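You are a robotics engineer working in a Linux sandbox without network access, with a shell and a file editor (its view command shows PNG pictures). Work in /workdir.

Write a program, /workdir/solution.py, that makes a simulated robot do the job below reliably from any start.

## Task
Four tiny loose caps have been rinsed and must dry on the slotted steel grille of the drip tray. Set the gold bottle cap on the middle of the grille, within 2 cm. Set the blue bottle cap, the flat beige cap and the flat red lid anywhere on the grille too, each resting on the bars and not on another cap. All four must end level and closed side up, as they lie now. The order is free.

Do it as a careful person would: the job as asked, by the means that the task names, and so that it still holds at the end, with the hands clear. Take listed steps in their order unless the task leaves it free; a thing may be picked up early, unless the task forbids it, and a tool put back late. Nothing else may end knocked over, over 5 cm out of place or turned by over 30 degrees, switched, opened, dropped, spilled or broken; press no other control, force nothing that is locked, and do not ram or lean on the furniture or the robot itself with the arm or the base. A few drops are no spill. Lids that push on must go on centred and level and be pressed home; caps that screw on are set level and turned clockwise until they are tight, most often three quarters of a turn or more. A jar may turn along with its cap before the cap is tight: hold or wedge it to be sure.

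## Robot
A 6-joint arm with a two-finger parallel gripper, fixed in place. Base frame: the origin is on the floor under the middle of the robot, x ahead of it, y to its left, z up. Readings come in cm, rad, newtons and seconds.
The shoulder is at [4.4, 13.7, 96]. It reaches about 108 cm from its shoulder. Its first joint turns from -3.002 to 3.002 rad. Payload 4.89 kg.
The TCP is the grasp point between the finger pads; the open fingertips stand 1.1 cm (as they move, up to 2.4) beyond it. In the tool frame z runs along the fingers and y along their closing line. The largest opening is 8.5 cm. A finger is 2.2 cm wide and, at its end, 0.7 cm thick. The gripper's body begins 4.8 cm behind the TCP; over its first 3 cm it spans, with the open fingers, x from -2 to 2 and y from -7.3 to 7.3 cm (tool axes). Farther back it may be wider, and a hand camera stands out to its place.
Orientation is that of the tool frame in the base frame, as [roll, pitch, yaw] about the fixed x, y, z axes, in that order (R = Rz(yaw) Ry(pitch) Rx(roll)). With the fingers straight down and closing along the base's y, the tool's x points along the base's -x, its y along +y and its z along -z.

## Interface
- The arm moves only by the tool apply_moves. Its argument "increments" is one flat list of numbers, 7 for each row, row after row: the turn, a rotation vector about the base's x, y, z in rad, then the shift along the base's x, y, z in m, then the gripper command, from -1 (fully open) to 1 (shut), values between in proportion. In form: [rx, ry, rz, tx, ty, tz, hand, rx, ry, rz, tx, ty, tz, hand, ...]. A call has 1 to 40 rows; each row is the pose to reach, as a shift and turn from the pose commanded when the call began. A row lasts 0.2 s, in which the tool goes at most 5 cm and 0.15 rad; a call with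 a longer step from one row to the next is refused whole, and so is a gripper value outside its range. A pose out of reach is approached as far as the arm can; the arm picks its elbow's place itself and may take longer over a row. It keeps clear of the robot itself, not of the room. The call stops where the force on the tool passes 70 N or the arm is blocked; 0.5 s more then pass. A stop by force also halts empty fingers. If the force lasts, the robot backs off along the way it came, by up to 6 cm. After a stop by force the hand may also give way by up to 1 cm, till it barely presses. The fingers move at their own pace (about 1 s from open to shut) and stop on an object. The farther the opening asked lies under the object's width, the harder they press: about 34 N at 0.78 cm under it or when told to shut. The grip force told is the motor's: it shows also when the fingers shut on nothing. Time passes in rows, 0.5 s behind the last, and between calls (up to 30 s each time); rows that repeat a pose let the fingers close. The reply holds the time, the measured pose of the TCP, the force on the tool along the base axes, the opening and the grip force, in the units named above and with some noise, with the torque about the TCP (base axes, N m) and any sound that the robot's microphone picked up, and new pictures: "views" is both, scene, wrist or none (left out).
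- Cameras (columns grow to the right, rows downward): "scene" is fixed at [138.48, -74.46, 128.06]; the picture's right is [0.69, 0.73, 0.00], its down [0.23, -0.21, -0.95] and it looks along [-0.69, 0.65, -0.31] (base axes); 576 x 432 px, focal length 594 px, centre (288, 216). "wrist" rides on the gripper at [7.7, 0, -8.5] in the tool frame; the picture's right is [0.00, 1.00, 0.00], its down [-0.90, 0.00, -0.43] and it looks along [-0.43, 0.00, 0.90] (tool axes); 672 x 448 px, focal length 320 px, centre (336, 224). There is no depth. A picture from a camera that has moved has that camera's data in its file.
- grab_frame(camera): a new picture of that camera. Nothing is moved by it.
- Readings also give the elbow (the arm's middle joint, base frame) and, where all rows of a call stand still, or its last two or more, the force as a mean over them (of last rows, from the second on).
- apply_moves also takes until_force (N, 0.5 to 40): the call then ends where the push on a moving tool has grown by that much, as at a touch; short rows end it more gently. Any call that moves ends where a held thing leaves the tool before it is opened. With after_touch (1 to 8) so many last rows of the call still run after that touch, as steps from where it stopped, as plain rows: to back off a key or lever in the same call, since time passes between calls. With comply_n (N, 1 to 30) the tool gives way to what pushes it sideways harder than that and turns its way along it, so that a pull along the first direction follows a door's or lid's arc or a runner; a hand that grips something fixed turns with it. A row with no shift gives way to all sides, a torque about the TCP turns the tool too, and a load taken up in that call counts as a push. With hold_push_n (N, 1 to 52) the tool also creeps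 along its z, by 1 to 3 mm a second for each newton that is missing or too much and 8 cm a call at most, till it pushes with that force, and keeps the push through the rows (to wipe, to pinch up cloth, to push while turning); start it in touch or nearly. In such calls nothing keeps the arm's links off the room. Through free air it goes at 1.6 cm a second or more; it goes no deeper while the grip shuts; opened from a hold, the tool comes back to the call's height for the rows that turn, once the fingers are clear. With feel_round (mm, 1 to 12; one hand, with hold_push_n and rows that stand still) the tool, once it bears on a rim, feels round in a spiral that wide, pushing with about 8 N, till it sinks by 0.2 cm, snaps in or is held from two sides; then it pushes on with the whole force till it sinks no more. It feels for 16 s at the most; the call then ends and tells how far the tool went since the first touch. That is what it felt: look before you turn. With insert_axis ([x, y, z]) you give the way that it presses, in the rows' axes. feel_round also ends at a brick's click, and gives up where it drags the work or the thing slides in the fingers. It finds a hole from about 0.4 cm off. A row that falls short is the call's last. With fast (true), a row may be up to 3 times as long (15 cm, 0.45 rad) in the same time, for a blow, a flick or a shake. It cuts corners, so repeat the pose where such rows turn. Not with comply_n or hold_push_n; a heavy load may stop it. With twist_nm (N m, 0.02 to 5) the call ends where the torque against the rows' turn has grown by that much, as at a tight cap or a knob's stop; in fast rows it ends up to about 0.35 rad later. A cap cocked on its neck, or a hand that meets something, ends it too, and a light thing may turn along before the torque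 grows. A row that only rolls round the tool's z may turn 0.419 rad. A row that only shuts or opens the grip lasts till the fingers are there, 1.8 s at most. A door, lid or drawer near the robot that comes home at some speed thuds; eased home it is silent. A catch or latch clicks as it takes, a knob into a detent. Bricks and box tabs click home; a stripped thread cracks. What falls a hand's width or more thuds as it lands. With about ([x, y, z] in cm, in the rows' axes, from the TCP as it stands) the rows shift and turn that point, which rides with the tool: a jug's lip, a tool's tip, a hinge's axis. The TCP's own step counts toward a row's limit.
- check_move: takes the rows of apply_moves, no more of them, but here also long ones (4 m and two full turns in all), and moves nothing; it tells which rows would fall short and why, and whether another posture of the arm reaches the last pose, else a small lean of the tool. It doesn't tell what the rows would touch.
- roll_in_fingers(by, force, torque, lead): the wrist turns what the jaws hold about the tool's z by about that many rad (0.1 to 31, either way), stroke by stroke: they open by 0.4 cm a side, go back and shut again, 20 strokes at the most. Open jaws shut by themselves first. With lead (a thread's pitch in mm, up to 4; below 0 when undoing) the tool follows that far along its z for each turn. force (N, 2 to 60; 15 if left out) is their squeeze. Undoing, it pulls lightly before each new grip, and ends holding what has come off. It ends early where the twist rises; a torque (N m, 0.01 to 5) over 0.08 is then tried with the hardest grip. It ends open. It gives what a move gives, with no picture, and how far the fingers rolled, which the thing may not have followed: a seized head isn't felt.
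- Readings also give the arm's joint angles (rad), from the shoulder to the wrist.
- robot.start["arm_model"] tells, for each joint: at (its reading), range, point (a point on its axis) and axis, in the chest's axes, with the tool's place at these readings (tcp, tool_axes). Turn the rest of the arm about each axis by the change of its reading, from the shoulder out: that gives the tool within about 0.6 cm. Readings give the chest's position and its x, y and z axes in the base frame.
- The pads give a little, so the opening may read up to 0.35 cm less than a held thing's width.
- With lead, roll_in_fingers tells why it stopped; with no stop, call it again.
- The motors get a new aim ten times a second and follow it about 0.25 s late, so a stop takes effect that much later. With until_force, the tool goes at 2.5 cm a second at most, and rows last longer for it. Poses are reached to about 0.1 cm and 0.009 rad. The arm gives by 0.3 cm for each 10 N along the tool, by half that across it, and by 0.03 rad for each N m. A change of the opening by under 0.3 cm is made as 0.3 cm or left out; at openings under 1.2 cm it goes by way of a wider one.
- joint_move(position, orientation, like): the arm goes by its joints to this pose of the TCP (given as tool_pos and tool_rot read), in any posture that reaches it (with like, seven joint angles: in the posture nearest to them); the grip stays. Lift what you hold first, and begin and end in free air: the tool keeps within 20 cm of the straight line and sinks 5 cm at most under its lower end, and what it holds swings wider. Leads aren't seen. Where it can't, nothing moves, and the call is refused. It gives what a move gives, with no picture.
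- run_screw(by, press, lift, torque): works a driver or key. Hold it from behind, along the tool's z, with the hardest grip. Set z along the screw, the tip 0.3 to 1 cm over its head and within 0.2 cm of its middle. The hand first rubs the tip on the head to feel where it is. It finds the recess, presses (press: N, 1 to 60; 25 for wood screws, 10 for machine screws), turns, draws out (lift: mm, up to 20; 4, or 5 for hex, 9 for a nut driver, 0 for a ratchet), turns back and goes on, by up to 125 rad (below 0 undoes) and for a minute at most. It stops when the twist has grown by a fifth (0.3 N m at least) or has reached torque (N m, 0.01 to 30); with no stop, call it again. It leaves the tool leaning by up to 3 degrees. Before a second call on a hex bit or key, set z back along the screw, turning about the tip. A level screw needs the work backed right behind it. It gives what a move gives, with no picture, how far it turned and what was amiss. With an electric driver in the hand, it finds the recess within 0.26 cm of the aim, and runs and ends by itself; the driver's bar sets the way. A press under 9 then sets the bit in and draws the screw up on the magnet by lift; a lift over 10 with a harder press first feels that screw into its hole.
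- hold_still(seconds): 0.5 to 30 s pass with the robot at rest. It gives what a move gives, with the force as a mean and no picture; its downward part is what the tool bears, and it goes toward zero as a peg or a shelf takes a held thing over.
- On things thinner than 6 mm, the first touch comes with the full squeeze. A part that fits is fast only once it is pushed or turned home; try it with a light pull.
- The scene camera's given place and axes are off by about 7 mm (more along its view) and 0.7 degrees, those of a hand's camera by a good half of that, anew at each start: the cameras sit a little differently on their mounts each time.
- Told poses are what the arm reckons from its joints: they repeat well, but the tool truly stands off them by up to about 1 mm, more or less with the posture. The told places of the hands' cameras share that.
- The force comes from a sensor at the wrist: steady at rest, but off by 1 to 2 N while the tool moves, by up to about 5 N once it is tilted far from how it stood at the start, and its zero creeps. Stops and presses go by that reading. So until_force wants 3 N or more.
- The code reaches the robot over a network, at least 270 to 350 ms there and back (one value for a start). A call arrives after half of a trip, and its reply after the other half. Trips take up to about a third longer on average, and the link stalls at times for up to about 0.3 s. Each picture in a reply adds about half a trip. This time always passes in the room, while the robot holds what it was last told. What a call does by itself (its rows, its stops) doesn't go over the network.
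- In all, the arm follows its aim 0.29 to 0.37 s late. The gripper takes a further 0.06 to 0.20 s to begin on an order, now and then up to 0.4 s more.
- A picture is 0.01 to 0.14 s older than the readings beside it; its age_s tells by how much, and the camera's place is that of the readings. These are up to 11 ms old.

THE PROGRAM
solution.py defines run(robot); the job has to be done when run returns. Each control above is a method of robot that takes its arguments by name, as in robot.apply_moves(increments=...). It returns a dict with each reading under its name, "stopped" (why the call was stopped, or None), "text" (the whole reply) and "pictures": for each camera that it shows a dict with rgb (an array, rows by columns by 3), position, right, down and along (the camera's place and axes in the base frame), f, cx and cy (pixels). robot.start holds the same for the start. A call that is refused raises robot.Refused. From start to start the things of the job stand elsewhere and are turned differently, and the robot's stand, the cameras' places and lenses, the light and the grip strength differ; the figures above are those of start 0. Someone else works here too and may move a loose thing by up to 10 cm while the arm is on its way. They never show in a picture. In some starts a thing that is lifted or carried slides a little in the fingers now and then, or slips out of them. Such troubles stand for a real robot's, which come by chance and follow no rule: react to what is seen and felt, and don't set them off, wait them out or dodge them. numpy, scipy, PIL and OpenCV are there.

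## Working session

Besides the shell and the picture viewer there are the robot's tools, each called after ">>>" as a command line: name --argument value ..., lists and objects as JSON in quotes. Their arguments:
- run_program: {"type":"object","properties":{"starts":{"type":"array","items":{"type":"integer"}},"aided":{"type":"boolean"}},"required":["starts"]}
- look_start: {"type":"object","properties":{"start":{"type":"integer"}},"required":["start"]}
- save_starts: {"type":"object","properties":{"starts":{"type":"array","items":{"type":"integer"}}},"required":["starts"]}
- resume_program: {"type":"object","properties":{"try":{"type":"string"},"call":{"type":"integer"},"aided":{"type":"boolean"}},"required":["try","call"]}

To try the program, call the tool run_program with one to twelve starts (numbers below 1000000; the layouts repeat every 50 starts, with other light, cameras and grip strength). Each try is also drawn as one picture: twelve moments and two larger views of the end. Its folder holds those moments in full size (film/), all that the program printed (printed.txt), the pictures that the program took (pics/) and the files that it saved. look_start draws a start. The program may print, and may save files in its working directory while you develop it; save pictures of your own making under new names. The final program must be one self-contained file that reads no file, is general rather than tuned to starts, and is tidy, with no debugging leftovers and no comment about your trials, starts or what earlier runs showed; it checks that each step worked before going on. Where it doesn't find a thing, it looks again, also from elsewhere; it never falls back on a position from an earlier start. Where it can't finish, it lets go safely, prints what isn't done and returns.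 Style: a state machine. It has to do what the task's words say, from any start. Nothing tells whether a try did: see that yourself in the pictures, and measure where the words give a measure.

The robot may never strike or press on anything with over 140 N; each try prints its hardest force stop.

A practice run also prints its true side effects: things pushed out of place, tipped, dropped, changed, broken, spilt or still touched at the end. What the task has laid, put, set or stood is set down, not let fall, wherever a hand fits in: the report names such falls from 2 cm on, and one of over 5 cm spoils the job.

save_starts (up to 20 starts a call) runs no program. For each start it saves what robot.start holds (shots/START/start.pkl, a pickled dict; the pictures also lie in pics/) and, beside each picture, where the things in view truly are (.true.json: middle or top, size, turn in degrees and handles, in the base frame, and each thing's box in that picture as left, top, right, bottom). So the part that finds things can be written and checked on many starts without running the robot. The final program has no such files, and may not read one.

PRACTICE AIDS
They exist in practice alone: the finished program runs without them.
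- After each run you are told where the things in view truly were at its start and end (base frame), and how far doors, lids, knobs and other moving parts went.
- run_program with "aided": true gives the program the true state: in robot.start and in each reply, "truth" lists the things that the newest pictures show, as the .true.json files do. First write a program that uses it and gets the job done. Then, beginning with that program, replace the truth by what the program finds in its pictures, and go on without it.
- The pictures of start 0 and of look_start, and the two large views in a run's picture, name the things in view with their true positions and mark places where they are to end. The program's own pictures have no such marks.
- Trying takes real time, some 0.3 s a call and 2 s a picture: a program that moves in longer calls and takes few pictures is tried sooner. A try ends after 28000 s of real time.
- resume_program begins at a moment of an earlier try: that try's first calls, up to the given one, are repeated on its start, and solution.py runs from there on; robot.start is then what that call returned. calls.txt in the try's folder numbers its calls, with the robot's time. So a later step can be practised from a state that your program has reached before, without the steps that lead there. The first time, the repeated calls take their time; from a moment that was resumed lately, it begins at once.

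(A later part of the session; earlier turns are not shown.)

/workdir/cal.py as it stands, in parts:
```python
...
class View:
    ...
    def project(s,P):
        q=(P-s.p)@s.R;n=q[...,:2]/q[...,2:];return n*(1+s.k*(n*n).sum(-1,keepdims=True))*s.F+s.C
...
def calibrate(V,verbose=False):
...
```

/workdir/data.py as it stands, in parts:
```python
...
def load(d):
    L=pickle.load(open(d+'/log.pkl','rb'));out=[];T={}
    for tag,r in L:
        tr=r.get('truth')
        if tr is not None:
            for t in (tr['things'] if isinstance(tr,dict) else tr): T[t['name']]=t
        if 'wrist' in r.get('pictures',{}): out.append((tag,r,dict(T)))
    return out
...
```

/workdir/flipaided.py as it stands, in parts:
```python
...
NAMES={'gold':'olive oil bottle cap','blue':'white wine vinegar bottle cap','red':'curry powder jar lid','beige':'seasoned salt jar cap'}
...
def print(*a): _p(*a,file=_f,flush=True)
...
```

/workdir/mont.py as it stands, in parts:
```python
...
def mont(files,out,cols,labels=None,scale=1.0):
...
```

```bash
cd /workdir; cat flipaided.py; cat cal.py; cat data.py; cat mont.py; cat kin.py
```

```text
import numpy as np, pickle
from scipy.spatial.transform import Rotation as Rot
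def ori(psi,th):
    c,s_,C,S=np.cos(psi),np.sin(psi),np.cos(th),np.sin(th)
    return np.array([[C*c,s_,S*c],[C*s_,-c,S*s_],[S,0,-C]])
class Arm:
    def __init__(s,robot):
        s.robot=robot; s.r=robot.start; s.hand=-1.; s.log=[('start',robot.start)]
    @property
    def p(s): return np.array(s.r['tool_pos'],float)
    @property
    def R(s): return Rot.from_euler('xyz',s.r['tool_rot']).as_matrix()
    def angles(s):
        R=s.R; return np.arctan2(R[0,1],-R[1,1]), np.arctan2(R[2,0],-R[2,2])
    def go(s,p,psi=None,th=None,step=4.,tag='',hand=None,hold=0,**kw):
        if hand is not None: s.hand=hand
        p=np.array(p,float);p0=s.p;R0=s.R;a0,t0=s.angles()
        if a0<-2: a0+=2*np.pi
        psi=a0 if psi is None else psi; th=t0 if th is None else th
        n=int(max(1,np.ceil(np.linalg.norm(p-p0)/step),np.ceil(np.hypot(psi-a0,th-t0)/.13)))
        rows=[]
        for k in list(range(1,n+1))+[n]*hold:
            u=k/n
            rows+=[*Rot.from_matrix(ori(a0+u*(psi-a0),t0+u*(th-t0))@R0.T).as_rotvec(),*((p-p0)*u/100),s.hand]
        s.r=s.robot.apply_moves(increments=[float(x) for x in rows],**kw)
        s.log.append((tag,s.r))
        print(tag,s.r['time'],s.r['tool_pos'],np.degrees(s.angles()).round(1),'F',s.r['contact_force'],'w',s.r['gripper_width'],s.r['grasp_force'],(s.r['stopped'] or '')[:90],[l for l in s.r['text'].split('\n')[12:] if not l.startswith(('chest','stopped'))])
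        return s.r
    def save(s):
        pickle.dump(s.log,open('log.pkl','wb'))
rad=np.radians
NAMES={'gold':'olive oil bottle cap','blue':'white wine vinegar bottle cap','red':'curry powder jar lid','beige':'seasoned salt jar cap'}
SIZE={'gold':(3.3,2.2),'blue':(3.25,2.0),'red':(4.45,1.4),'beige':(3.75,1.3)}
def tip(w): return np.interp(w,[0,3.44,4.7,5.92,7.2,8.51],[2.39,2.32,2.16,1.92,1.57,1.09])
def cmd(w): return 1-2*w/8.5
def radial(p): return np.arctan2(p[1],p[0]-6)
_f=open('trace.txt','w');_p=print
def print(*a): _p(*a,file=_f,flush=True)
def run(robot):
    a=Arm(robot); T={}
    def go(*x,**k):
        r=a.go(*x,**k)
        if k.get('views'):
            tr=r['truth']
            for t in (tr['things'] if isinstance(tr,dict) else tr):
                T[t['name']]=t
        return r
    def swing(c,g,psi,t0,t1,tag):
        n=int(np.ceil(abs(t1-t0)/.1));p0=a.p;R0=a.R;rows=[]
        for k in range(1,n+1):
            R=ori(psi,t0+(t1-t0)*k/n);p=c(k/n)-R@g(k/n)
            rows+=[*Rot.from_matrix(R@R0.T).as_rotvec(),*((p-p0)/100),a.hand]
        a.r=robot.apply_moves(increments=[float(x) for x in rows],views='wrist');a.log.append((tag,a.r));print(tag,a.r['tool_pos'],a.r['stopped'],a.r['gripper_width'],a.r['joint angles'])
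    def look(name,tag):
        c=np.array(T[NAMES[name]]['centre'])
        go(a.p+[0,0,6],tag='up',hand=-1)
        for k,(dx,dy,z) in enumerate([(-9,-7,101),(-9,7,101),(-3,0,104),(-7,0,99)]):
            if k==0: go([c[0]+dx,c[1]+dy,108],radial(c)+rad(10),rad(25),tag='up')
            go([c[0]+dx,c[1]+dy,z],radial(c)+rad(10),rad(25),tag=f'{name} {tag}{k}',views='wrist')
        t=T[NAMES[name]];print('   TRUE',name,t['centre'],t['tilt'],t['yaw'],t['size'])
        go(a.p+[0,0,8],tag='up')
    try:
        go([66,-5,124],rad(175),0,tag='v0',views='wrist')
        go([72,-5,124],rad(90),rad(15),tag='v1',views='wrist')
        go([62,10,124],rad(20),rad(32),tag='v2',views='wrist')
        go([62,-22,124],rad(0),rad(32),tag='v3',views='wrist')
        go([84,-20,124],rad(0),rad(40),tag='v4',views='wrist')
        go([84,4,124],rad(10),rad(40),tag='v5',views='wrist')
        ta,tb=rad(-35),rad(55);psi=rad(90);fw=np.array([0,1.,0]);up=np.array([0,0,1.])
        for name in NAMES:
            D,h=SIZE[name];R=D/2
            g1=np.array([1.1,0,tip(D)])-ori(psi,ta).T@(max(.1,2.15-R)*fw+(.3-h/2)*up)
            g2=np.array([-1.1,0,tip(D)])-ori(psi,tb).T@((.3-h/2)*up)
            def stage(xy,g,z0,z1,fresh):
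                c0=np.r_[xy,93+z0];c1=np.r_[xy,93+z1]
                if fresh:
                    go(c0+8*up-ori(psi,ta)@g,psi,ta,tag='pre',hand=cmd(D+1.6))
                    go(c0+2*up-ori(psi,ta)@g,psi,ta,tag='pre')
                go(c0-ori(psi,ta)@g,psi,ta,tag='down',step=.4,until_force=5)
                go(a.p,tag='close',hand=cmd(D-.6),hold=4,views='wrist')
                top=np.r_[xy,93+np.hypot(R,h/2)+.7]
                go(top-ori(psi,ta)@g,psi,ta,tag='lift',step=.6)
                swing(lambda u:top,lambda u:g,psi,ta,tb,'turn')
                go(c1-.4*up-ori(psi,tb)@g,psi,tb,tag='touch',step=.08,until_force=3)
                go(a.p,tag='open',hand=cmd(D+1.0),hold=3,views='wrist')
                t=T[NAMES[name]];print('   TRUE',name,t['centre'],t['tilt'],t['yaw'])
            look(name,'up')
            stage(np.array(T[NAMES[name]]['centre'][:2]),g1,h/2,R,True)
            look(name,'side')
            if abs(T[NAMES[name]]['tilt']-90)<10:
                stage(np.array(T[NAMES[name]]['centre'][:2]),g2,R,h/2,True)
                look(name,'inv')
            if T[NAMES[name]]['tilt']>170:
                xy=np.array(T[NAMES[name]]['centre'][:2])
                stage(xy,g1,h/2,R,True)
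                c=np.r_[xy,93+R+.6]
                go(a.p+.6*up,tag='up')
                swing(lambda u:c,lambda u:g1+u*(g2-g1),psi,tb,ta,'back')
                stage(xy,g2,R,h/2,False)
                look(name,'up')
    finally:
        a.save()
import cv2,numpy as np,time,itertools
from scipy.optimize import least_squares
from scipy.spatial.transform import Rotation as Rot
from data import *
PP=3
class View:
    def __init__(s,r,mount=np.zeros(10)):
        p=r['pictures']['wrist'];s.rgb=p['rgb'];s.f=p['f'];s.c=np.array([p['cx'],p['cy']])
        s.p0=np.array(p['position'],float);s.R0=np.array([p['right'],p['down'],p['along']]).T
        s.set(mount)
    def set(s,m):
        s.p=s.p0+s.R0@m[:3];s.R=s.R0@Rot.from_rotvec(m[3:6]).as_matrix();s.F=s.f*(1+m[6]);s.k=m[7];s.C=s.c-.25+m[8:10]
    def project(s,P):
        q=(P-s.p)@s.R;n=q[...,:2]/q[...,2:];return n*(1+s.k*(n*n).sum(-1,keepdims=True))*s.F+s.C
    def rays(s,uv):
        d=(uv-s.C)/s.F;n=d
        for _ in range(4): n=d/(1+s.k*(n*n).sum(-1,keepdims=True))
        return np.c_[n,np.ones(len(uv))]@s.R.T
    def onplane(s,uv,z):
        d=s.rays(uv);return s.p+d*((z-s.p[2])/d[:,2:])
def calibrate(V,verbose=False):
    sift=cv2.SIFT_create(1500);F=[]
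    for v in V:
        k,d=sift.detectAndCompute(cv2.cvtColor(v.rgb,cv2.COLOR_RGB2GRAY),None)
        F.append((np.array([x.pt for x in k]),d))
    M=[];Z=[]
    for i,j in itertools.combinations(range(len(V)),2):
        m=[a for a,b in cv2.BFMatcher().knnMatch(F[i][1],F[j][1],k=2) if a.distance<.7*b.distance]
        a=F[i][0][[x.queryIdx for x in m]];b=F[j][0][[x.trainIdx for x in m]]
        if len(m)<8: continue
        da,db=V[i].rays(a),V[j].rays(b);da=da[:,:2]/da[:,2:];db=db[:,:2]/db[:,2:]
        e=(V[i].p[:2]-da*V[i].p[2])-(V[j].p[:2]-db*V[j].p[2]);g=da-db
        z=-(e*g).sum(1)/np.maximum((g*g).sum(1),1e-9)
        ok=(np.linalg.norm(e+g*z[:,None],axis=1)<2.5)&(z<V[i].p[2]-15)&(np.linalg.norm(a-b,axis=1)>5)
        M.append((i,j,a[ok],b[ok],z[ok]))
    z0=np.median(np.concatenate([m[4] for m in M]))
    M=[(i,j,a[abs(z-z0)<5],b[abs(z-z0)<5]) for i,j,a,b,z in M]
    def res(x):
        for v in V:v.set(x)
        return np.concatenate([(V[j].project(V[i].onplane(a,x[10]))-b).ravel() for i,j,a,b in M]+[x[:3]/.5,x[3:6]/.01,x[6:8]/.00001,x[8:10]/.001])
    x=np.r_[np.zeros(10),z0]
    for sc in (3,.5): x=least_squares(res,x,loss='cauchy',f_scale=sc,x_scale=[1,1,1,.02,.02,.02,.02,.02,3,3,1]).x
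    r=res(x)
    if verbose: print(x[:3].round(2),np.degrees(x[3:6]).round(2),'z',round(z0,2),x[6:10].round(4),x[10].round(3),len(r)//2,'med',np.median(abs(r)).round(2))
    return x
if __name__=='__main__':
    C={}
    for d in RUNS:
        D=load(d);t=time.time()
        V=[View(r) for tag,r,T in D if tag[0]=='v']
        print(d,end=' ');C[d]=calibrate(V,True)
    pickle.dump(C,open('cal.pkl','wb'))
import pickle,glob,numpy as np
NAMES={'gold':'olive oil bottle cap','blue':'white wine vinegar bottle cap','red':'curry powder jar lid','beige':'seasoned salt jar cap'}
def load(d):
    L=pickle.load(open(d+'/log.pkl','rb'));out=[];T={}
    for tag,r in L:
        tr=r.get('truth')
        if tr is not None:
            for t in (tr['things'] if isinstance(tr,dict) else tr): T[t['name']]=t
        if 'wrist' in r.get('pictures',{}): out.append((tag,r,dict(T)))
    return out
RUNS=sorted(glob.glob('runs/00[456]_start*'))
import sys
from PIL import Image, ImageDraw
def mont(files,out,cols,labels=None,scale=1.0):
    ims=[Image.open(f).convert('RGB') if isinstance(f,str) else Image.fromarray(f) for f in files]
    if scale!=1: ims=[i.resize((int(i.width*scale),int(i.height*scale)),Image.LANCZOS) for i in ims]
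    w=max(i.width for i in ims);h=max(i.height for i in ims)
    rows=(len(ims)+cols-1)//cols
    M=Image.new('RGB',(w*cols,h*rows))
    for k,i in enumerate(ims):
        if labels: ImageDraw.Draw(i).text((3,3),str(labels[k]),fill=(255,255,0))
        M.paste(i,((k%cols)*w,(k//cols)*h))
    M.save(out)
import numpy as np, pickle
from scipy.spatial.transform import Rotation as Rot
from scipy.optimize import least_squares
s=pickle.load(open('shots/0/start.pkl','rb'))
M=s['arm_model']; chest=np.array(s['chest position'])
def fk(q,pts=False):
    R=np.eye(3);t=np.zeros(3);P=[]
    for i in range(7):
        p=np.array(M['point'][i]);a=np.array(M['axis'][i])
        P.append(R@p+t+chest)
        if not a.any(): continue
        r=Rot.from_rotvec(a/np.linalg.norm(a)*(q[i]-M['at'][i])).as_matrix()
        t=t+R@(p-r@p);R=R@r
    out=R@np.array(M['tcp'])+t+chest, R@np.array(M['tool_axes']).T
    return (*out,P) if pts else out
def ori(psi,th):
    c,s_,C,S=np.cos(psi),np.sin(psi),np.cos(th),np.sin(th)
    return np.array([[C*c,s_,S*c],[C*s_,-c,S*s_],[S,0,-C]])
def ik(p,R,q0):
    idx=[0,1,3,4,5,6]
    lo=np.array([M['range'][i][0] for i in idx]);hi=np.array([M['range'][i][1] for i in idx])
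    lo[5]=-7;hi[5]=7
    def f(x):
        q=np.zeros(7);q[idx]=x
        a,b=fk(q);return np.r_[a-p,30*Rot.from_matrix(b@R.T).as_rotvec()]
    r=least_squares(f,np.clip(np.array(q0)[idx],lo+1e-3,hi-1e-3),bounds=(lo,hi))
    q=np.zeros(7);q[idx]=r.x
    return q,np.linalg.norm(r.fun)
if __name__=='__main__':
    print(fk(M['at']))
    for sign in (1,-1):
      for th in (0,15,25,30,35,40,45,50):
        for dpsi in (-25,-15,-8,0,8,15,25):
            q=np.array([-.1,.6,0,1.0,1.3,1.57,sign*3.0])
            best=None
            for x in np.arange(88,116,1.):
                q,e=ik(np.array([x,0,99.]),ori(np.radians(dpsi),np.radians(th)),q)
                if e<.02 and q[3]>0.2: best=(x,q.round(2))
                else: break
            print(sign,th,dpsi,best)
      break
```

```bash
cd /workdir; for s in 20 22; do echo == $s; grep -E "TRUE|touch|close|turn|back|down" runs/007_start$s/trace.txt | cut -c1-200; done
```

```text
== 20
   TRUE gold [71.0, 17.0, 94.1] 0 -90.0 [3.3, 3.3, 2.2]
down 36.4 [71.05, 17.95, 95.86] [ 90.2 -35. ] F [0.1, 1.3, 0.6] w 4.92 0.1  []
close 38.4 [71.05, 17.95, 95.87] [ 90.2 -35. ] F [0.5, 1.4, 0.6] w 3.24 21.1  []
turn [71.05, 15.27, 96.62] None 3.24 [-0.278, 0.496, 0.0, 1.593, 1.726, 0.658, 1.121]
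touch 48.4 [70.94, 15.31, 95.63] [89.9 54.8] F [0.5, -1.8, 0.4] w 3.24 20.7 stopped in row 14: the force on the tool changed by as much as was asked; the commanded po []
   TRUE gold [71.3, 17.1, 94.7] 90 -180.0
   TRUE gold [71.3, 17.1, 94.7] 90 -180.0 [3.3, 3.3, 2.2]
down 70.2 [71.32, 18.51, 95.89] [ 90.1 -35.1] F [1.0, 1.3, 0.9] w 4.92 0.1  []
close 72.2 [71.33, 18.5, 95.93] [ 90.  -34.6] F [1.1, 1.5, 1.7] w 3.32 24.0  []
turn [71.36, 15.79, 97.17] None 3.32 [-0.267, 0.497, 0.0, 1.573, 1.71, 0.66, 1.127]
touch 83.8 [71.28, 15.87, 95.61] [90.  54.9] F [0.2, -1.9, 0.2] w 3.32 24.0 stopped in row 23: the force on the tool changed by as much as was asked; the commanded po []
   TRUE gold [71.3, 17.1, 94.1] 180 103.0
   TRUE gold [71.3, 17.1, 94.1] 180 103.0 [3.3, 3.3, 2.2]
down 105.6 [71.26, 17.99, 95.84] [ 90.  -34.8] F [1.1, 1.7, 1.3] w 4.92 0.1  []
close 108.2 [71.26, 17.99, 95.85] [ 90.  -34.6] F [1.1, 1.7, 1.4] w 3.32 23.5  []
turn [71.28, 15.41, 96.64] None 3.32 [-0.272, 0.504, 0.0, 1.574, 1.709, 0.663, 1.11]
touch 118.7 [71.31, 15.34, 95.53] [90.2 54.9] F [0.1, -2.3, 0.8] w 3.32 24.0 stopped in row 17: the force on the tool changed by as much as was asked; the commanded po []
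   TRUE gold [71.3, 17.0, 94.6] 90 -180.0
back [71.26, 18.57, 96.56] None 4.32 [0.276, 0.618, 0.0, 1.274, 1.703, 2.154, 1.901]
down 127.7 [71.33, 18.5, 95.89] [ 90.1 -35.3] F [0.4, 2.1, 1.0] w 4.32 0.1  []
close 129.7 [71.33, 18.5, 95.89] [ 90.2 -35.3] F [0.1, 2.1, 1.1] w 3.32 24.0  []
turn [71.33, 15.74, 97.13] None 3.32 [-0.269, 0.499, 0.0, 1.573, 1.707, 0.658, 1.124]
touch 141.2 [71.29, 15.84, 95.55] [90.  55.1] F [0.4, -1.9, -0.2] w 3.32 23.7 stopped in row 23: the force on the tool changed by as much as was asked; the commanded po []
   TRUE gold [71.3, 17.0, 94.1] 0 -105.0
   TRUE gold [71.3, 17.0, 94.1] 0 -105.0 [3.3, 3.3, 2.2]
   TRUE blue [71.0, -9.0, 94.0] 0 -90.0 [3.3, 3.2, 2.0]
down 175.8 [71.0, -8.04, 95.82] [ 90.1 -35.1] F [0.5, 1.8, 0.9] w 4.84 0.0  []
close 178.5 [70.99, -8.04, 95.82] [ 90.1 -35.1] F [0.2, 1.8, 0.9] w 3.16 17.9  []
turn [71.12, -10.86, 96.56] None 3.16 [-0.627, 0.658, 0.0, 1.243, 1.206, 0.85, 0.674]
touch 188.9 [70.99, -10.8, 95.61] [90.1 54.9] F [1.1, -2.2, -0.2] w 3.16 18.5 stopped in row 16: the force on the tool changed by as much as was asked; the commanded po []
   TRUE blue [71.3, -9.0, 94.6] 90 180.0
   TRUE blue [71.3, -9.0, 94.6] 90 180.0 [3.3, 3.2, 2.0]
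down 212.3 [71.34, -7.52, 95.91] [ 90.  -34.8] F [0.5, 1.9, 0.5] w 4.88 0.0  []
close 214.2 [71.32, -7.51, 95.87] [ 90.4 -35.1] F [0.4, 1.2, 0.7] w 3.24 23.7  []
turn [71.32, -10.3, 97.14] None 3.24 [-0.62, 0.654, 0.0, 1.236, 1.194, 0.841, 0.674]
touch 225.8 [71.28, -10.24, 95.57] [90.2 55.1] F [0.4, -2.1, 0.7] w 3.24 23.3 stopped in row 24: the force on the tool changed by as much as was asked; the commanded po []
   TRUE blue [71.3, -9.0, 94.6] 90 180.0
   TRUE blue [71.3, -9.0, 94.6] 90 180.0 [3.3, 3.2, 2.0]
   TRUE red [71.0, 4.0, 93.7] 0 -90.0 [4.5, 4.4, 1.4]
down 260.6 [71.03, 4.49, 95.73] [ 90.  -35.1] F [0.6, 1.1, 0.9] w 6.04 0.1  []
close 263.0 [71.02, 4.48, 95.73] [ 90.  -34.8] F [0.4, 1.1, 0.9] w 4.36 18.0  []
turn [71.02, 2.0, 96.54] None 4.36 [-0.468, 0.545, 0.0, 1.461, 1.438, 0.752, 0.846]
touch 272.6 [70.99, 2.01, 95.8] [90.2 54.6] F [0.2, -2.6, 0.0] w 4.36 17.6 stopped in row 12: the force on the tool changed by as much as was asked; the commanded po []
   TRUE red [71.0, 4.0, 93.7] 0 -90.0
   TRUE red [71.0, 4.0, 93.7] 0 -90.0 [4.5, 4.4, 1.4]
   TRUE beige [71.0, -22.0, 93.6] 0 -90.0 [3.8, 3.7, 1.3]
down 307.9 [70.98, -21.35, 95.81] [ 90.2 -34.6] F [0.2, 2.0, 1.5] w 5.4 0.0  []
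close 309.9 [70.99, -21.34, 95.83] [ 90.2 -34.9] F [0.5, 1.3, 1.3] w 3.72 23.1  []
turn [70.91, -24.24, 96.36] None 3.72 [-0.768, 0.843, 0.0, 0.906, 0.963, 0.942, 0.532]
touch 319.9 [71.03, -24.17, 95.6] [90.3 55.1] F [0.4, -1.9, 0.3] w 3.72 23.8 stopped in row 13: the force on the tool changed by as much as was asked; the commanded po []
   TRUE beige [71.0, -22.0, 93.6] 0 -90.0
   TRUE beige [71.0, -22.0, 93.6] 0 -90.0 [3.8, 3.7, 1.3]
== 22
   TRUE gold [71.0, 12.0, 94.1] 0 -90.0 [3.3, 3.3, 2.2]
down 37.8 [71.02, 12.9, 95.84] [ 90.1 -34.9] F [0.3, 0.1, 3.6] w 4.93 0.1  []
close 40.5 [71.04, 12.91, 95.84] [ 89.6 -35.2] F [0.2, 0.5, 3.1] w 3.23 17.0  []
turn [71.08, 10.3, 96.62] None 3.23 [-0.351, 0.51, 0.0, 1.545, 1.597, 0.693, 1.0]
touch 50.8 [71.0, 10.25, 95.68] [90.1 55. ] F [1.1, 1.1, -0.4] w 3.23 17.7 stopped in row 16: the force on the tool changed by as much as was asked; the commanded po []
   TRUE gold [70.6, 11.9, 94.7] 90 0.0
   TRUE gold [70.6, 11.9, 94.7] 90 0.0 [3.3, 3.3, 2.2]
down 74.0 [70.6, 13.35, 95.92] [ 89.9 -34.7] F [0.4, 0.3, 3.1] w 4.93 0.1  []
close 76.0 [70.58, 13.35, 95.92] [ 90.4 -34.7] F [0.3, 0.2, 3.3] w 3.33 20.0  []
turn [70.63, 10.54, 97.11] None 3.33 [-0.349, 0.494, 0.0, 1.557, 1.595, 0.691, 1.007]
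touch 87.7 [70.55, 10.67, 95.56] [90.  55.1] F [1.3, 1.3, -0.6] w 3.33 19.9 stopped in row 23: the force on the tool changed by as much as was asked; the commanded po []
   TRUE gold [70.5, 11.9, 94.1] 180 77.0
   TRUE gold [70.5, 11.9, 94.1] 180 77.0 [3.3, 3.3, 2.2]
down 111.7 [70.55, 12.84, 95.81] [ 90.1 -35. ] F [0.1, 0.2, 3.1] w 4.93 0.0  []
close 114.1 [70.55, 12.85, 95.82] [ 90.1 -34.9] F [0.0, 0.4, 3.3] w 3.33 20.2  []
turn [70.58, 10.13, 96.63] None 3.33 [-0.356, 0.496, 0.0, 1.566, 1.607, 0.696, 1.007]
touch 124.5 [70.51, 10.17, 95.61] [90.3 54.7] F [0.6, 1.4, 0.4] w 3.33 19.9 stopped in row 16: the force on the tool changed by as much as was asked; the commanded po []
   TRUE gold [70.5, 11.9, 94.6] 90 0.0
back [70.54, 13.39, 96.55] None 4.35 [0.204, 0.553, 0.0, 1.391, 1.805, 2.159, 1.822]
down 134.3 [70.45, 13.26, 95.93] [ 90.4 -35.3] F [-0.1, 0.2, 3.2] w 4.35 0.1  []
close 136.4 [70.46, 13.27, 95.94] [ 90.4 -35.3] F [0.0, 0.2, 3.2] w 3.33 20.3  []
turn [70.57, 10.58, 97.16] None 3.33 [-0.349, 0.494, 0.0, 1.553, 1.588, 0.695, 0.998]
touch 148.0 [70.43, 10.66, 95.57] [89.8 55. ] F [0.7, 1.3, -0.6] w 3.33 20.2 stopped in row 23: the force on the tool changed by as much as was asked; the commanded po []
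   TRUE gold [70.4, 11.9, 94.1] 0 -77.0
   TRUE gold [70.4, 11.9, 94.1] 0 -77.0 [3.3, 3.3, 2.2]
   TRUE blue [71.0, -14.0, 94.0] 0 -90.0 [3.3, 3.2, 2.0]
down 185.0 [71.01, -13.03, 95.85] [ 90.1 -35.3] F [0.1, 0.2, 3.3] w 4.93 0.0  []
close 187.1 [71.01, -13.01, 95.86] [ 90.1 -35.3] F [-0.1, -0.1, 3.5] w 3.17 17.6  []
turn [71.04, -15.9, 96.62] None 3.17 [-0.686, 0.716, 0.0, 1.138, 1.117, 0.878, 0.611]
touch 197.1 [71.01, -15.85, 95.68] [89.8 55.3] F [1.0, 1.1, 0.1] w 3.17 17.3 stopped in row 15: the force on the tool changed by as much as was asked; the commanded po []
   TRUE blue [70.6, -14.0, 94.6] 90 0.0
   TRUE blue [70.6, -14.0, 94.6] 90 0.0 [3.3, 3.2, 2.0]
down 221.9 [70.56, -12.47, 95.86] [ 89.9 -35. ] F [-0.2, 0.5, 2.8] w 4.83 0.0  []
close 224.0 [70.56, -12.45, 95.86] [ 89.9 -35.2] F [0.3, 0.0, 2.9] w 3.2 16.9  []
turn [70.62, -15.27, 97.17] None 3.2 [-0.679, 0.698, 0.0, 1.152, 1.115, 0.887, 0.616]
touch 235.8 [70.6, -15.25, 95.6] [90.3 55. ] F [0.5, 0.9, -0.2] w 3.2 17.7 stopped in row 23: the force on the tool changed by as much as was asked; the commanded po []
   TRUE blue [70.6, -14.0, 94.7] 90 -1.0
   TRUE blue [70.6, -14.0, 94.7] 90 -1.0 [3.3, 3.2, 2.0]
   TRUE red [71.0, -1.0, 93.7] 0 -90.0 [4.5, 4.4, 1.4]
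down 271.5 [71.03, -0.53, 95.73] [ 90. -35.] F [0.1, 0.4, 3.3] w 6.11 0.0  []
close 274.3 [71.02, -0.53, 95.73] [ 89.9 -34.7] F [0.2, 0.0, 3.0] w 4.35 17.5  []
turn [71.06, -3.13, 96.5] None 4.35 [-0.536, 0.585, 0.0, 1.386, 1.339, 0.785, 0.763]
touch 284.4 [70.99, -3.01, 95.79] [90.1 55.2] F [0.6, 1.3, -0.4] w 4.35 16.9 stopped in row 13: the force on the tool changed by as much as was asked; the commanded po []
   TRUE red [71.0, -1.0, 93.7] 0 -90.0
   TRUE red [71.0, -1.0, 93.7] 0 -90.0 [4.5, 4.4, 1.4]
   TRUE beige [71.0, -27.0, 93.6] 0 -90.0 [3.8, 3.7, 1.3]
down 321.4 [71.06, -26.34, 95.76] [ 89.9 -35. ] F [0.0, 0.0, 3.3] w 5.31 0.1  []
close 323.5 [71.06, -26.34, 95.75] [ 89.9 -35.2] F [0.2, 0.1, 3.4] w 3.71 18.6  []
turn [71.03, -29.22, 96.41] None 3.71 [-0.813, 0.937, 0.0, 0.728, 0.864, 0.967, 0.492]
touch 333.5 [70.99, -29.17, 95.62] [90.  55.2] F [0.5, 1.3, 0.0] w 3.71 19.1 stopped in row 13: the force on the tool changed by as much as was asked; the commanded po []
   TRUE beige [71.0, -27.0, 93.6] 0 -90.0
   TRUE beige [71.0, -27.0, 93.6] 0 -90.0 [3.8, 3.7, 1.3]
```

View /workdir/runs/007_start20/film.png

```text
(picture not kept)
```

```bash
cd /workdir; cat > flipview.py <<'E'
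from cal import *
from mont import mont
import sys
ims=[];lab=[]
for d in ['runs/007_start20','runs/007_start22']:
    D=load(d)
    V=[View(r) for tag,r,T in D if tag[0]=='v'];x=calibrate(V,True)
    for tag,r,T in D:
        n=tag.split()[0]
        if n in NAMES:
            v=View(r,x);c=np.array(T[NAMES[n]]['centre']);uv=v.project(c).round().astype(int)
            im=cv2.copyMakeBorder(v.rgb,100,100,100,100,0)[uv[1]+50:uv[1]+150,uv[0]+50:uv[0]+150]
            ims.append(cv2.resize(im,(160,160),interpolation=cv2.INTER_CUBIC));lab.append(tag)
print(len(ims))
mont(ims[:len(ims)//2],'v/f1.png',8,lab[:len(ims)//2]);mont(ims[len(ims)//2:],'v/f2.png',8,lab[len(ims)//2:])
E
python flipview.py
```

```text
[ 0.06  0.53 -0.11] [ 0.33  0.12 -0.3 ] z 92.74 [-0.  0.  0. -0.] 92.967 4674 med 0.1
[ 0.19 -0.16 -0.71] [-0.05  0.42 -0.24] z 92.25 [-0.  0. -0.  0.] 92.893 4999 med 0.13
88
```

View /workdir/v/f1.png

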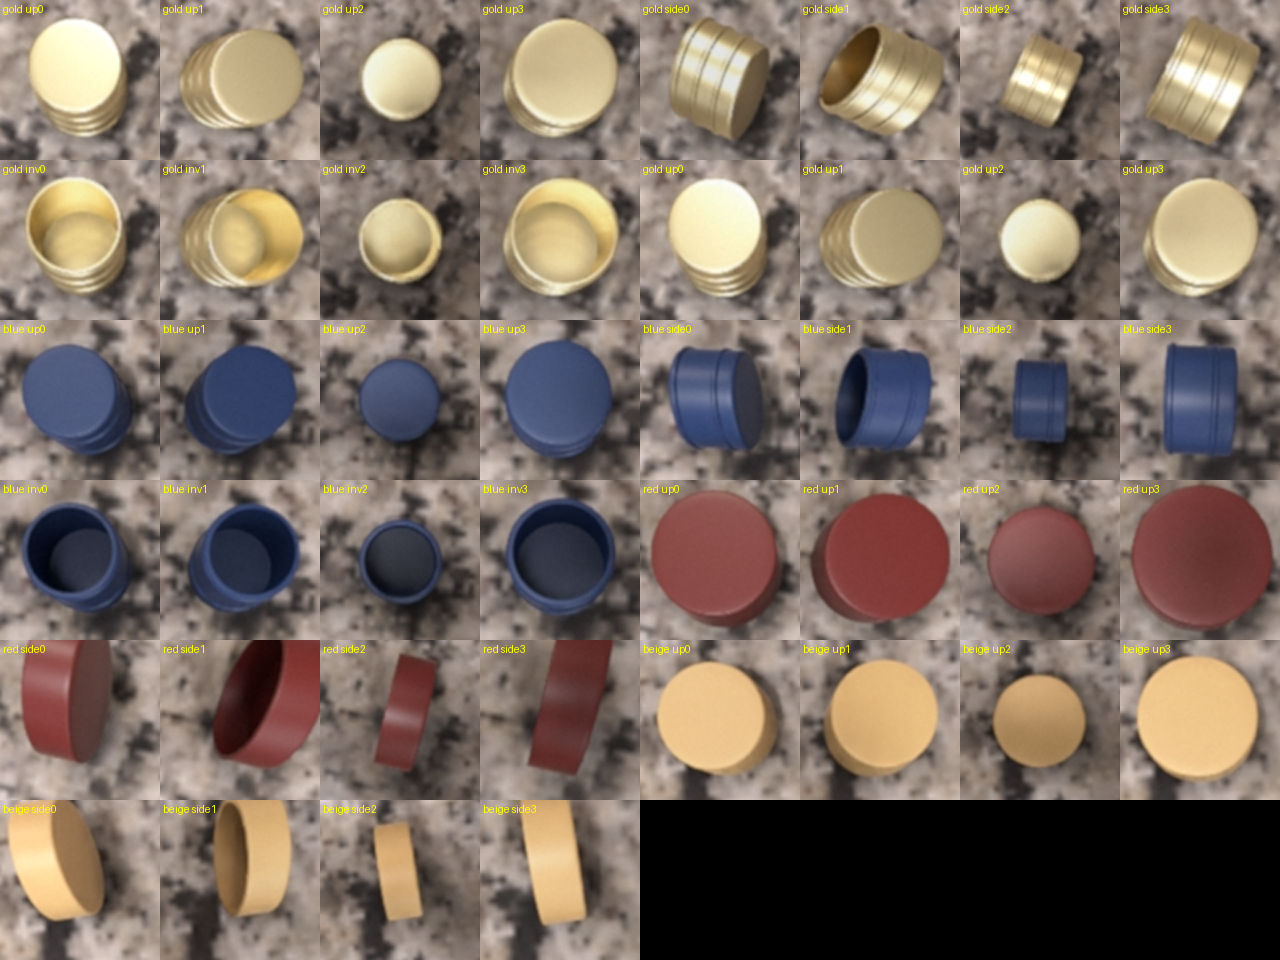

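View /workdir/v/f2.png

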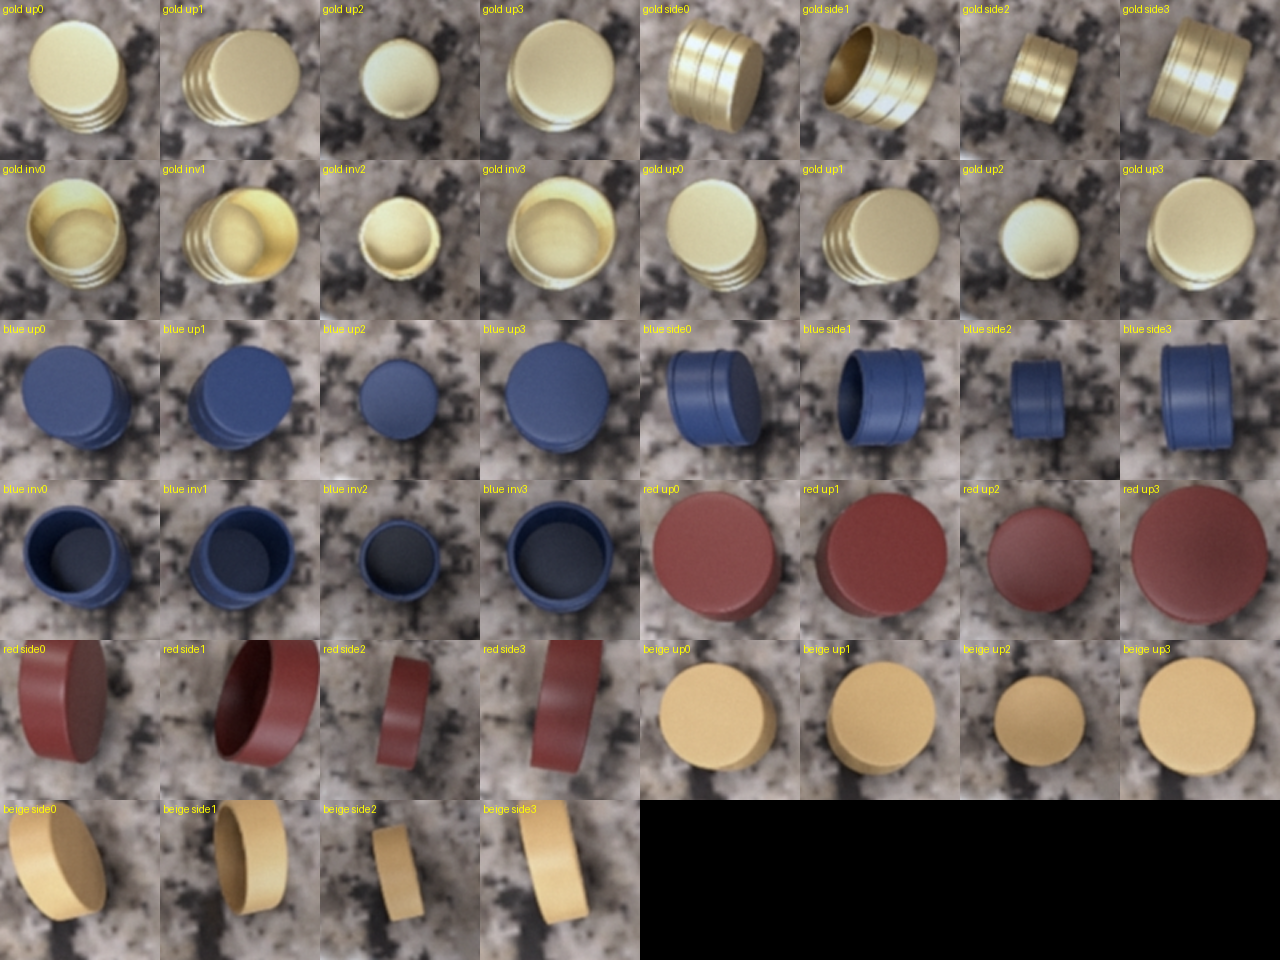

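```bash
cd /workdir; python - <<'E'
import pickle,numpy as np
s=pickle.load(open('shots/0/start.pkl','rb'))
for k,v in s['arm_model'].items(): print(k,v)
print([ (pickle.load(open(f'shots/{i}/start.pkl','rb'))['chest position'],pickle.load(open(f'shots/{i}/start.pkl','rb'))['tool_pos']) for i in range(0,30,3)])
print(s['pictures']['wrist'].keys())
from data import *
from mont import mont
D=load('runs/005_start7')
mont([r['pictures']['wrist']['rgb'] for t,r,T in D[:6]]+[r['pictures']['wrist']['rgb'] for t,r,T in D if t in('gold near','gold lift','gold carry')],'v/a.png',3,scale=.7)
print([t for t,r,T in D])
for n,t in D[5][2].items(): print(n,t['centre'],t['size'],t['yaw'])
E
```

```text
at [0.11449, -0.17663, 0.0, 1.53292, 1.35682, 1.57097, 0.11257]
range [[-2.96706, 2.96706], [-1.65806, 1.95477], [0.0, 0.0], [0.03491, 2.86234], [-1.15192, 4.76475], [-2.96706, 2.96706], [-3.05433, 3.05433]]
point [[6.0, 0.0, 0.0], [4.42, 13.71, 0.0], [4.42, 13.71, 0.0], [-1.5, -0.16, 41.84], [36.55, 4.22, 50.18], [35.1, 16.84, 50.18], [45.04, 17.98, 40.19]]
axis [[0.0, 0.0, 1.0], [-0.1143, 0.9934, 0.0], [0.0, 0.0, 0.0], [-0.1143, 0.9934, 0.0], [0.1143, -0.9934, 0.0], [-0.9934, -0.1143, -0.0005], [0.0005, -0.0001, -1.0]]
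slides [False, False, False, False, False, False, False]
tcp [45.05, 17.98, 25.98]
tool_axes [[-1.0, -0.0019, -0.0005], [-0.0019, 1.0, -0.0001], [0.0005, -0.0001, -1.0]]
[([0.02, 0.01, 96.0], [45.04, 17.98, 121.99]), ([0.0, -0.0, 96.01], [43.54, 18.74, 118.85]), ([-0.0, -0.0, 95.99], [53.87, -22.95, 115.04]), ([0.01, 0.0, 96.01], [32.63, 21.03, 123.17]), ([0.0, 0.01, 95.99], [45.7, 5.45, 121.16]), ([-0.0, 0.02, 96.0], [53.3, 27.05, 114.19]), ([-0.01, -0.02, 96.0], [38.63, -27.31, 116.75]), ([-0.02, -0.01, 95.99], [49.78, -0.37, 120.08]), ([-0.02, 0.02, 96.01], [63.32, 4.6, 112.79]), ([0.0, -0.0, 96.01], [55.81, -5.39, 113.43])]
dict_keys(['position', 'right', 'down', 'along', 'f', 'cx', 'cy', 'age_s', 'rgb'])
['start', 'v0', 'v1', 'v2', 'v3', 'v4', 'v5', 'gold hover', 'gold near', 'gold down', 'gold lift', 'gold carry', 'gold open', 'gold away', 'blue hover', 'blue near', 'blue down', 'blue lift', 'blue carry', 'blue open', 'blue away', 'red hover', 'red near', 'red down', 'red lift', 'red carry', 'red open', 'red away', 'beige hover', 'beige near', 'beige down', 'beige lift', 'beige carry', 'beige open', 'beige away', 'end']
olive oil bottle cap [61.0, 12.0, 94.1] [3.3, 3.3, 2.2] -90.0
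drip tray [87.7, -14.3, 94.8] [31.0, 16.6, 3.7] 172.0
seasoned salt jar cap [61.0, -27.0, 93.6] [3.8, 3.7, 1.3] -90.0
white wine vinegar bottle cap [61.0, -14.0, 94.0] [3.3, 3.2, 2.0] -90.0
curry powder jar lid [61.0, -1.0, 93.7] [4.5, 4.4, 1.4] -90.0
curry powder jar [80.4, 20.7, 98.5] [4.8, 4.8, 11.0] -162.0
stone ground mustard bottle cap [97.7, 26.0, 108.6] [3.5, 3.4, 1.9] -92.0
seasoned salt jar [70.2, 41.5, 96.5] [6.9, 6.9, 7.1] 43.0
ramekin [87.0, -40.0, 95.3] [9.0, 8.8, 4.6] -90.0
dip dish [83.0, -51.0, 94.5] [8.5, 8.3, 3.0] -90.0
```

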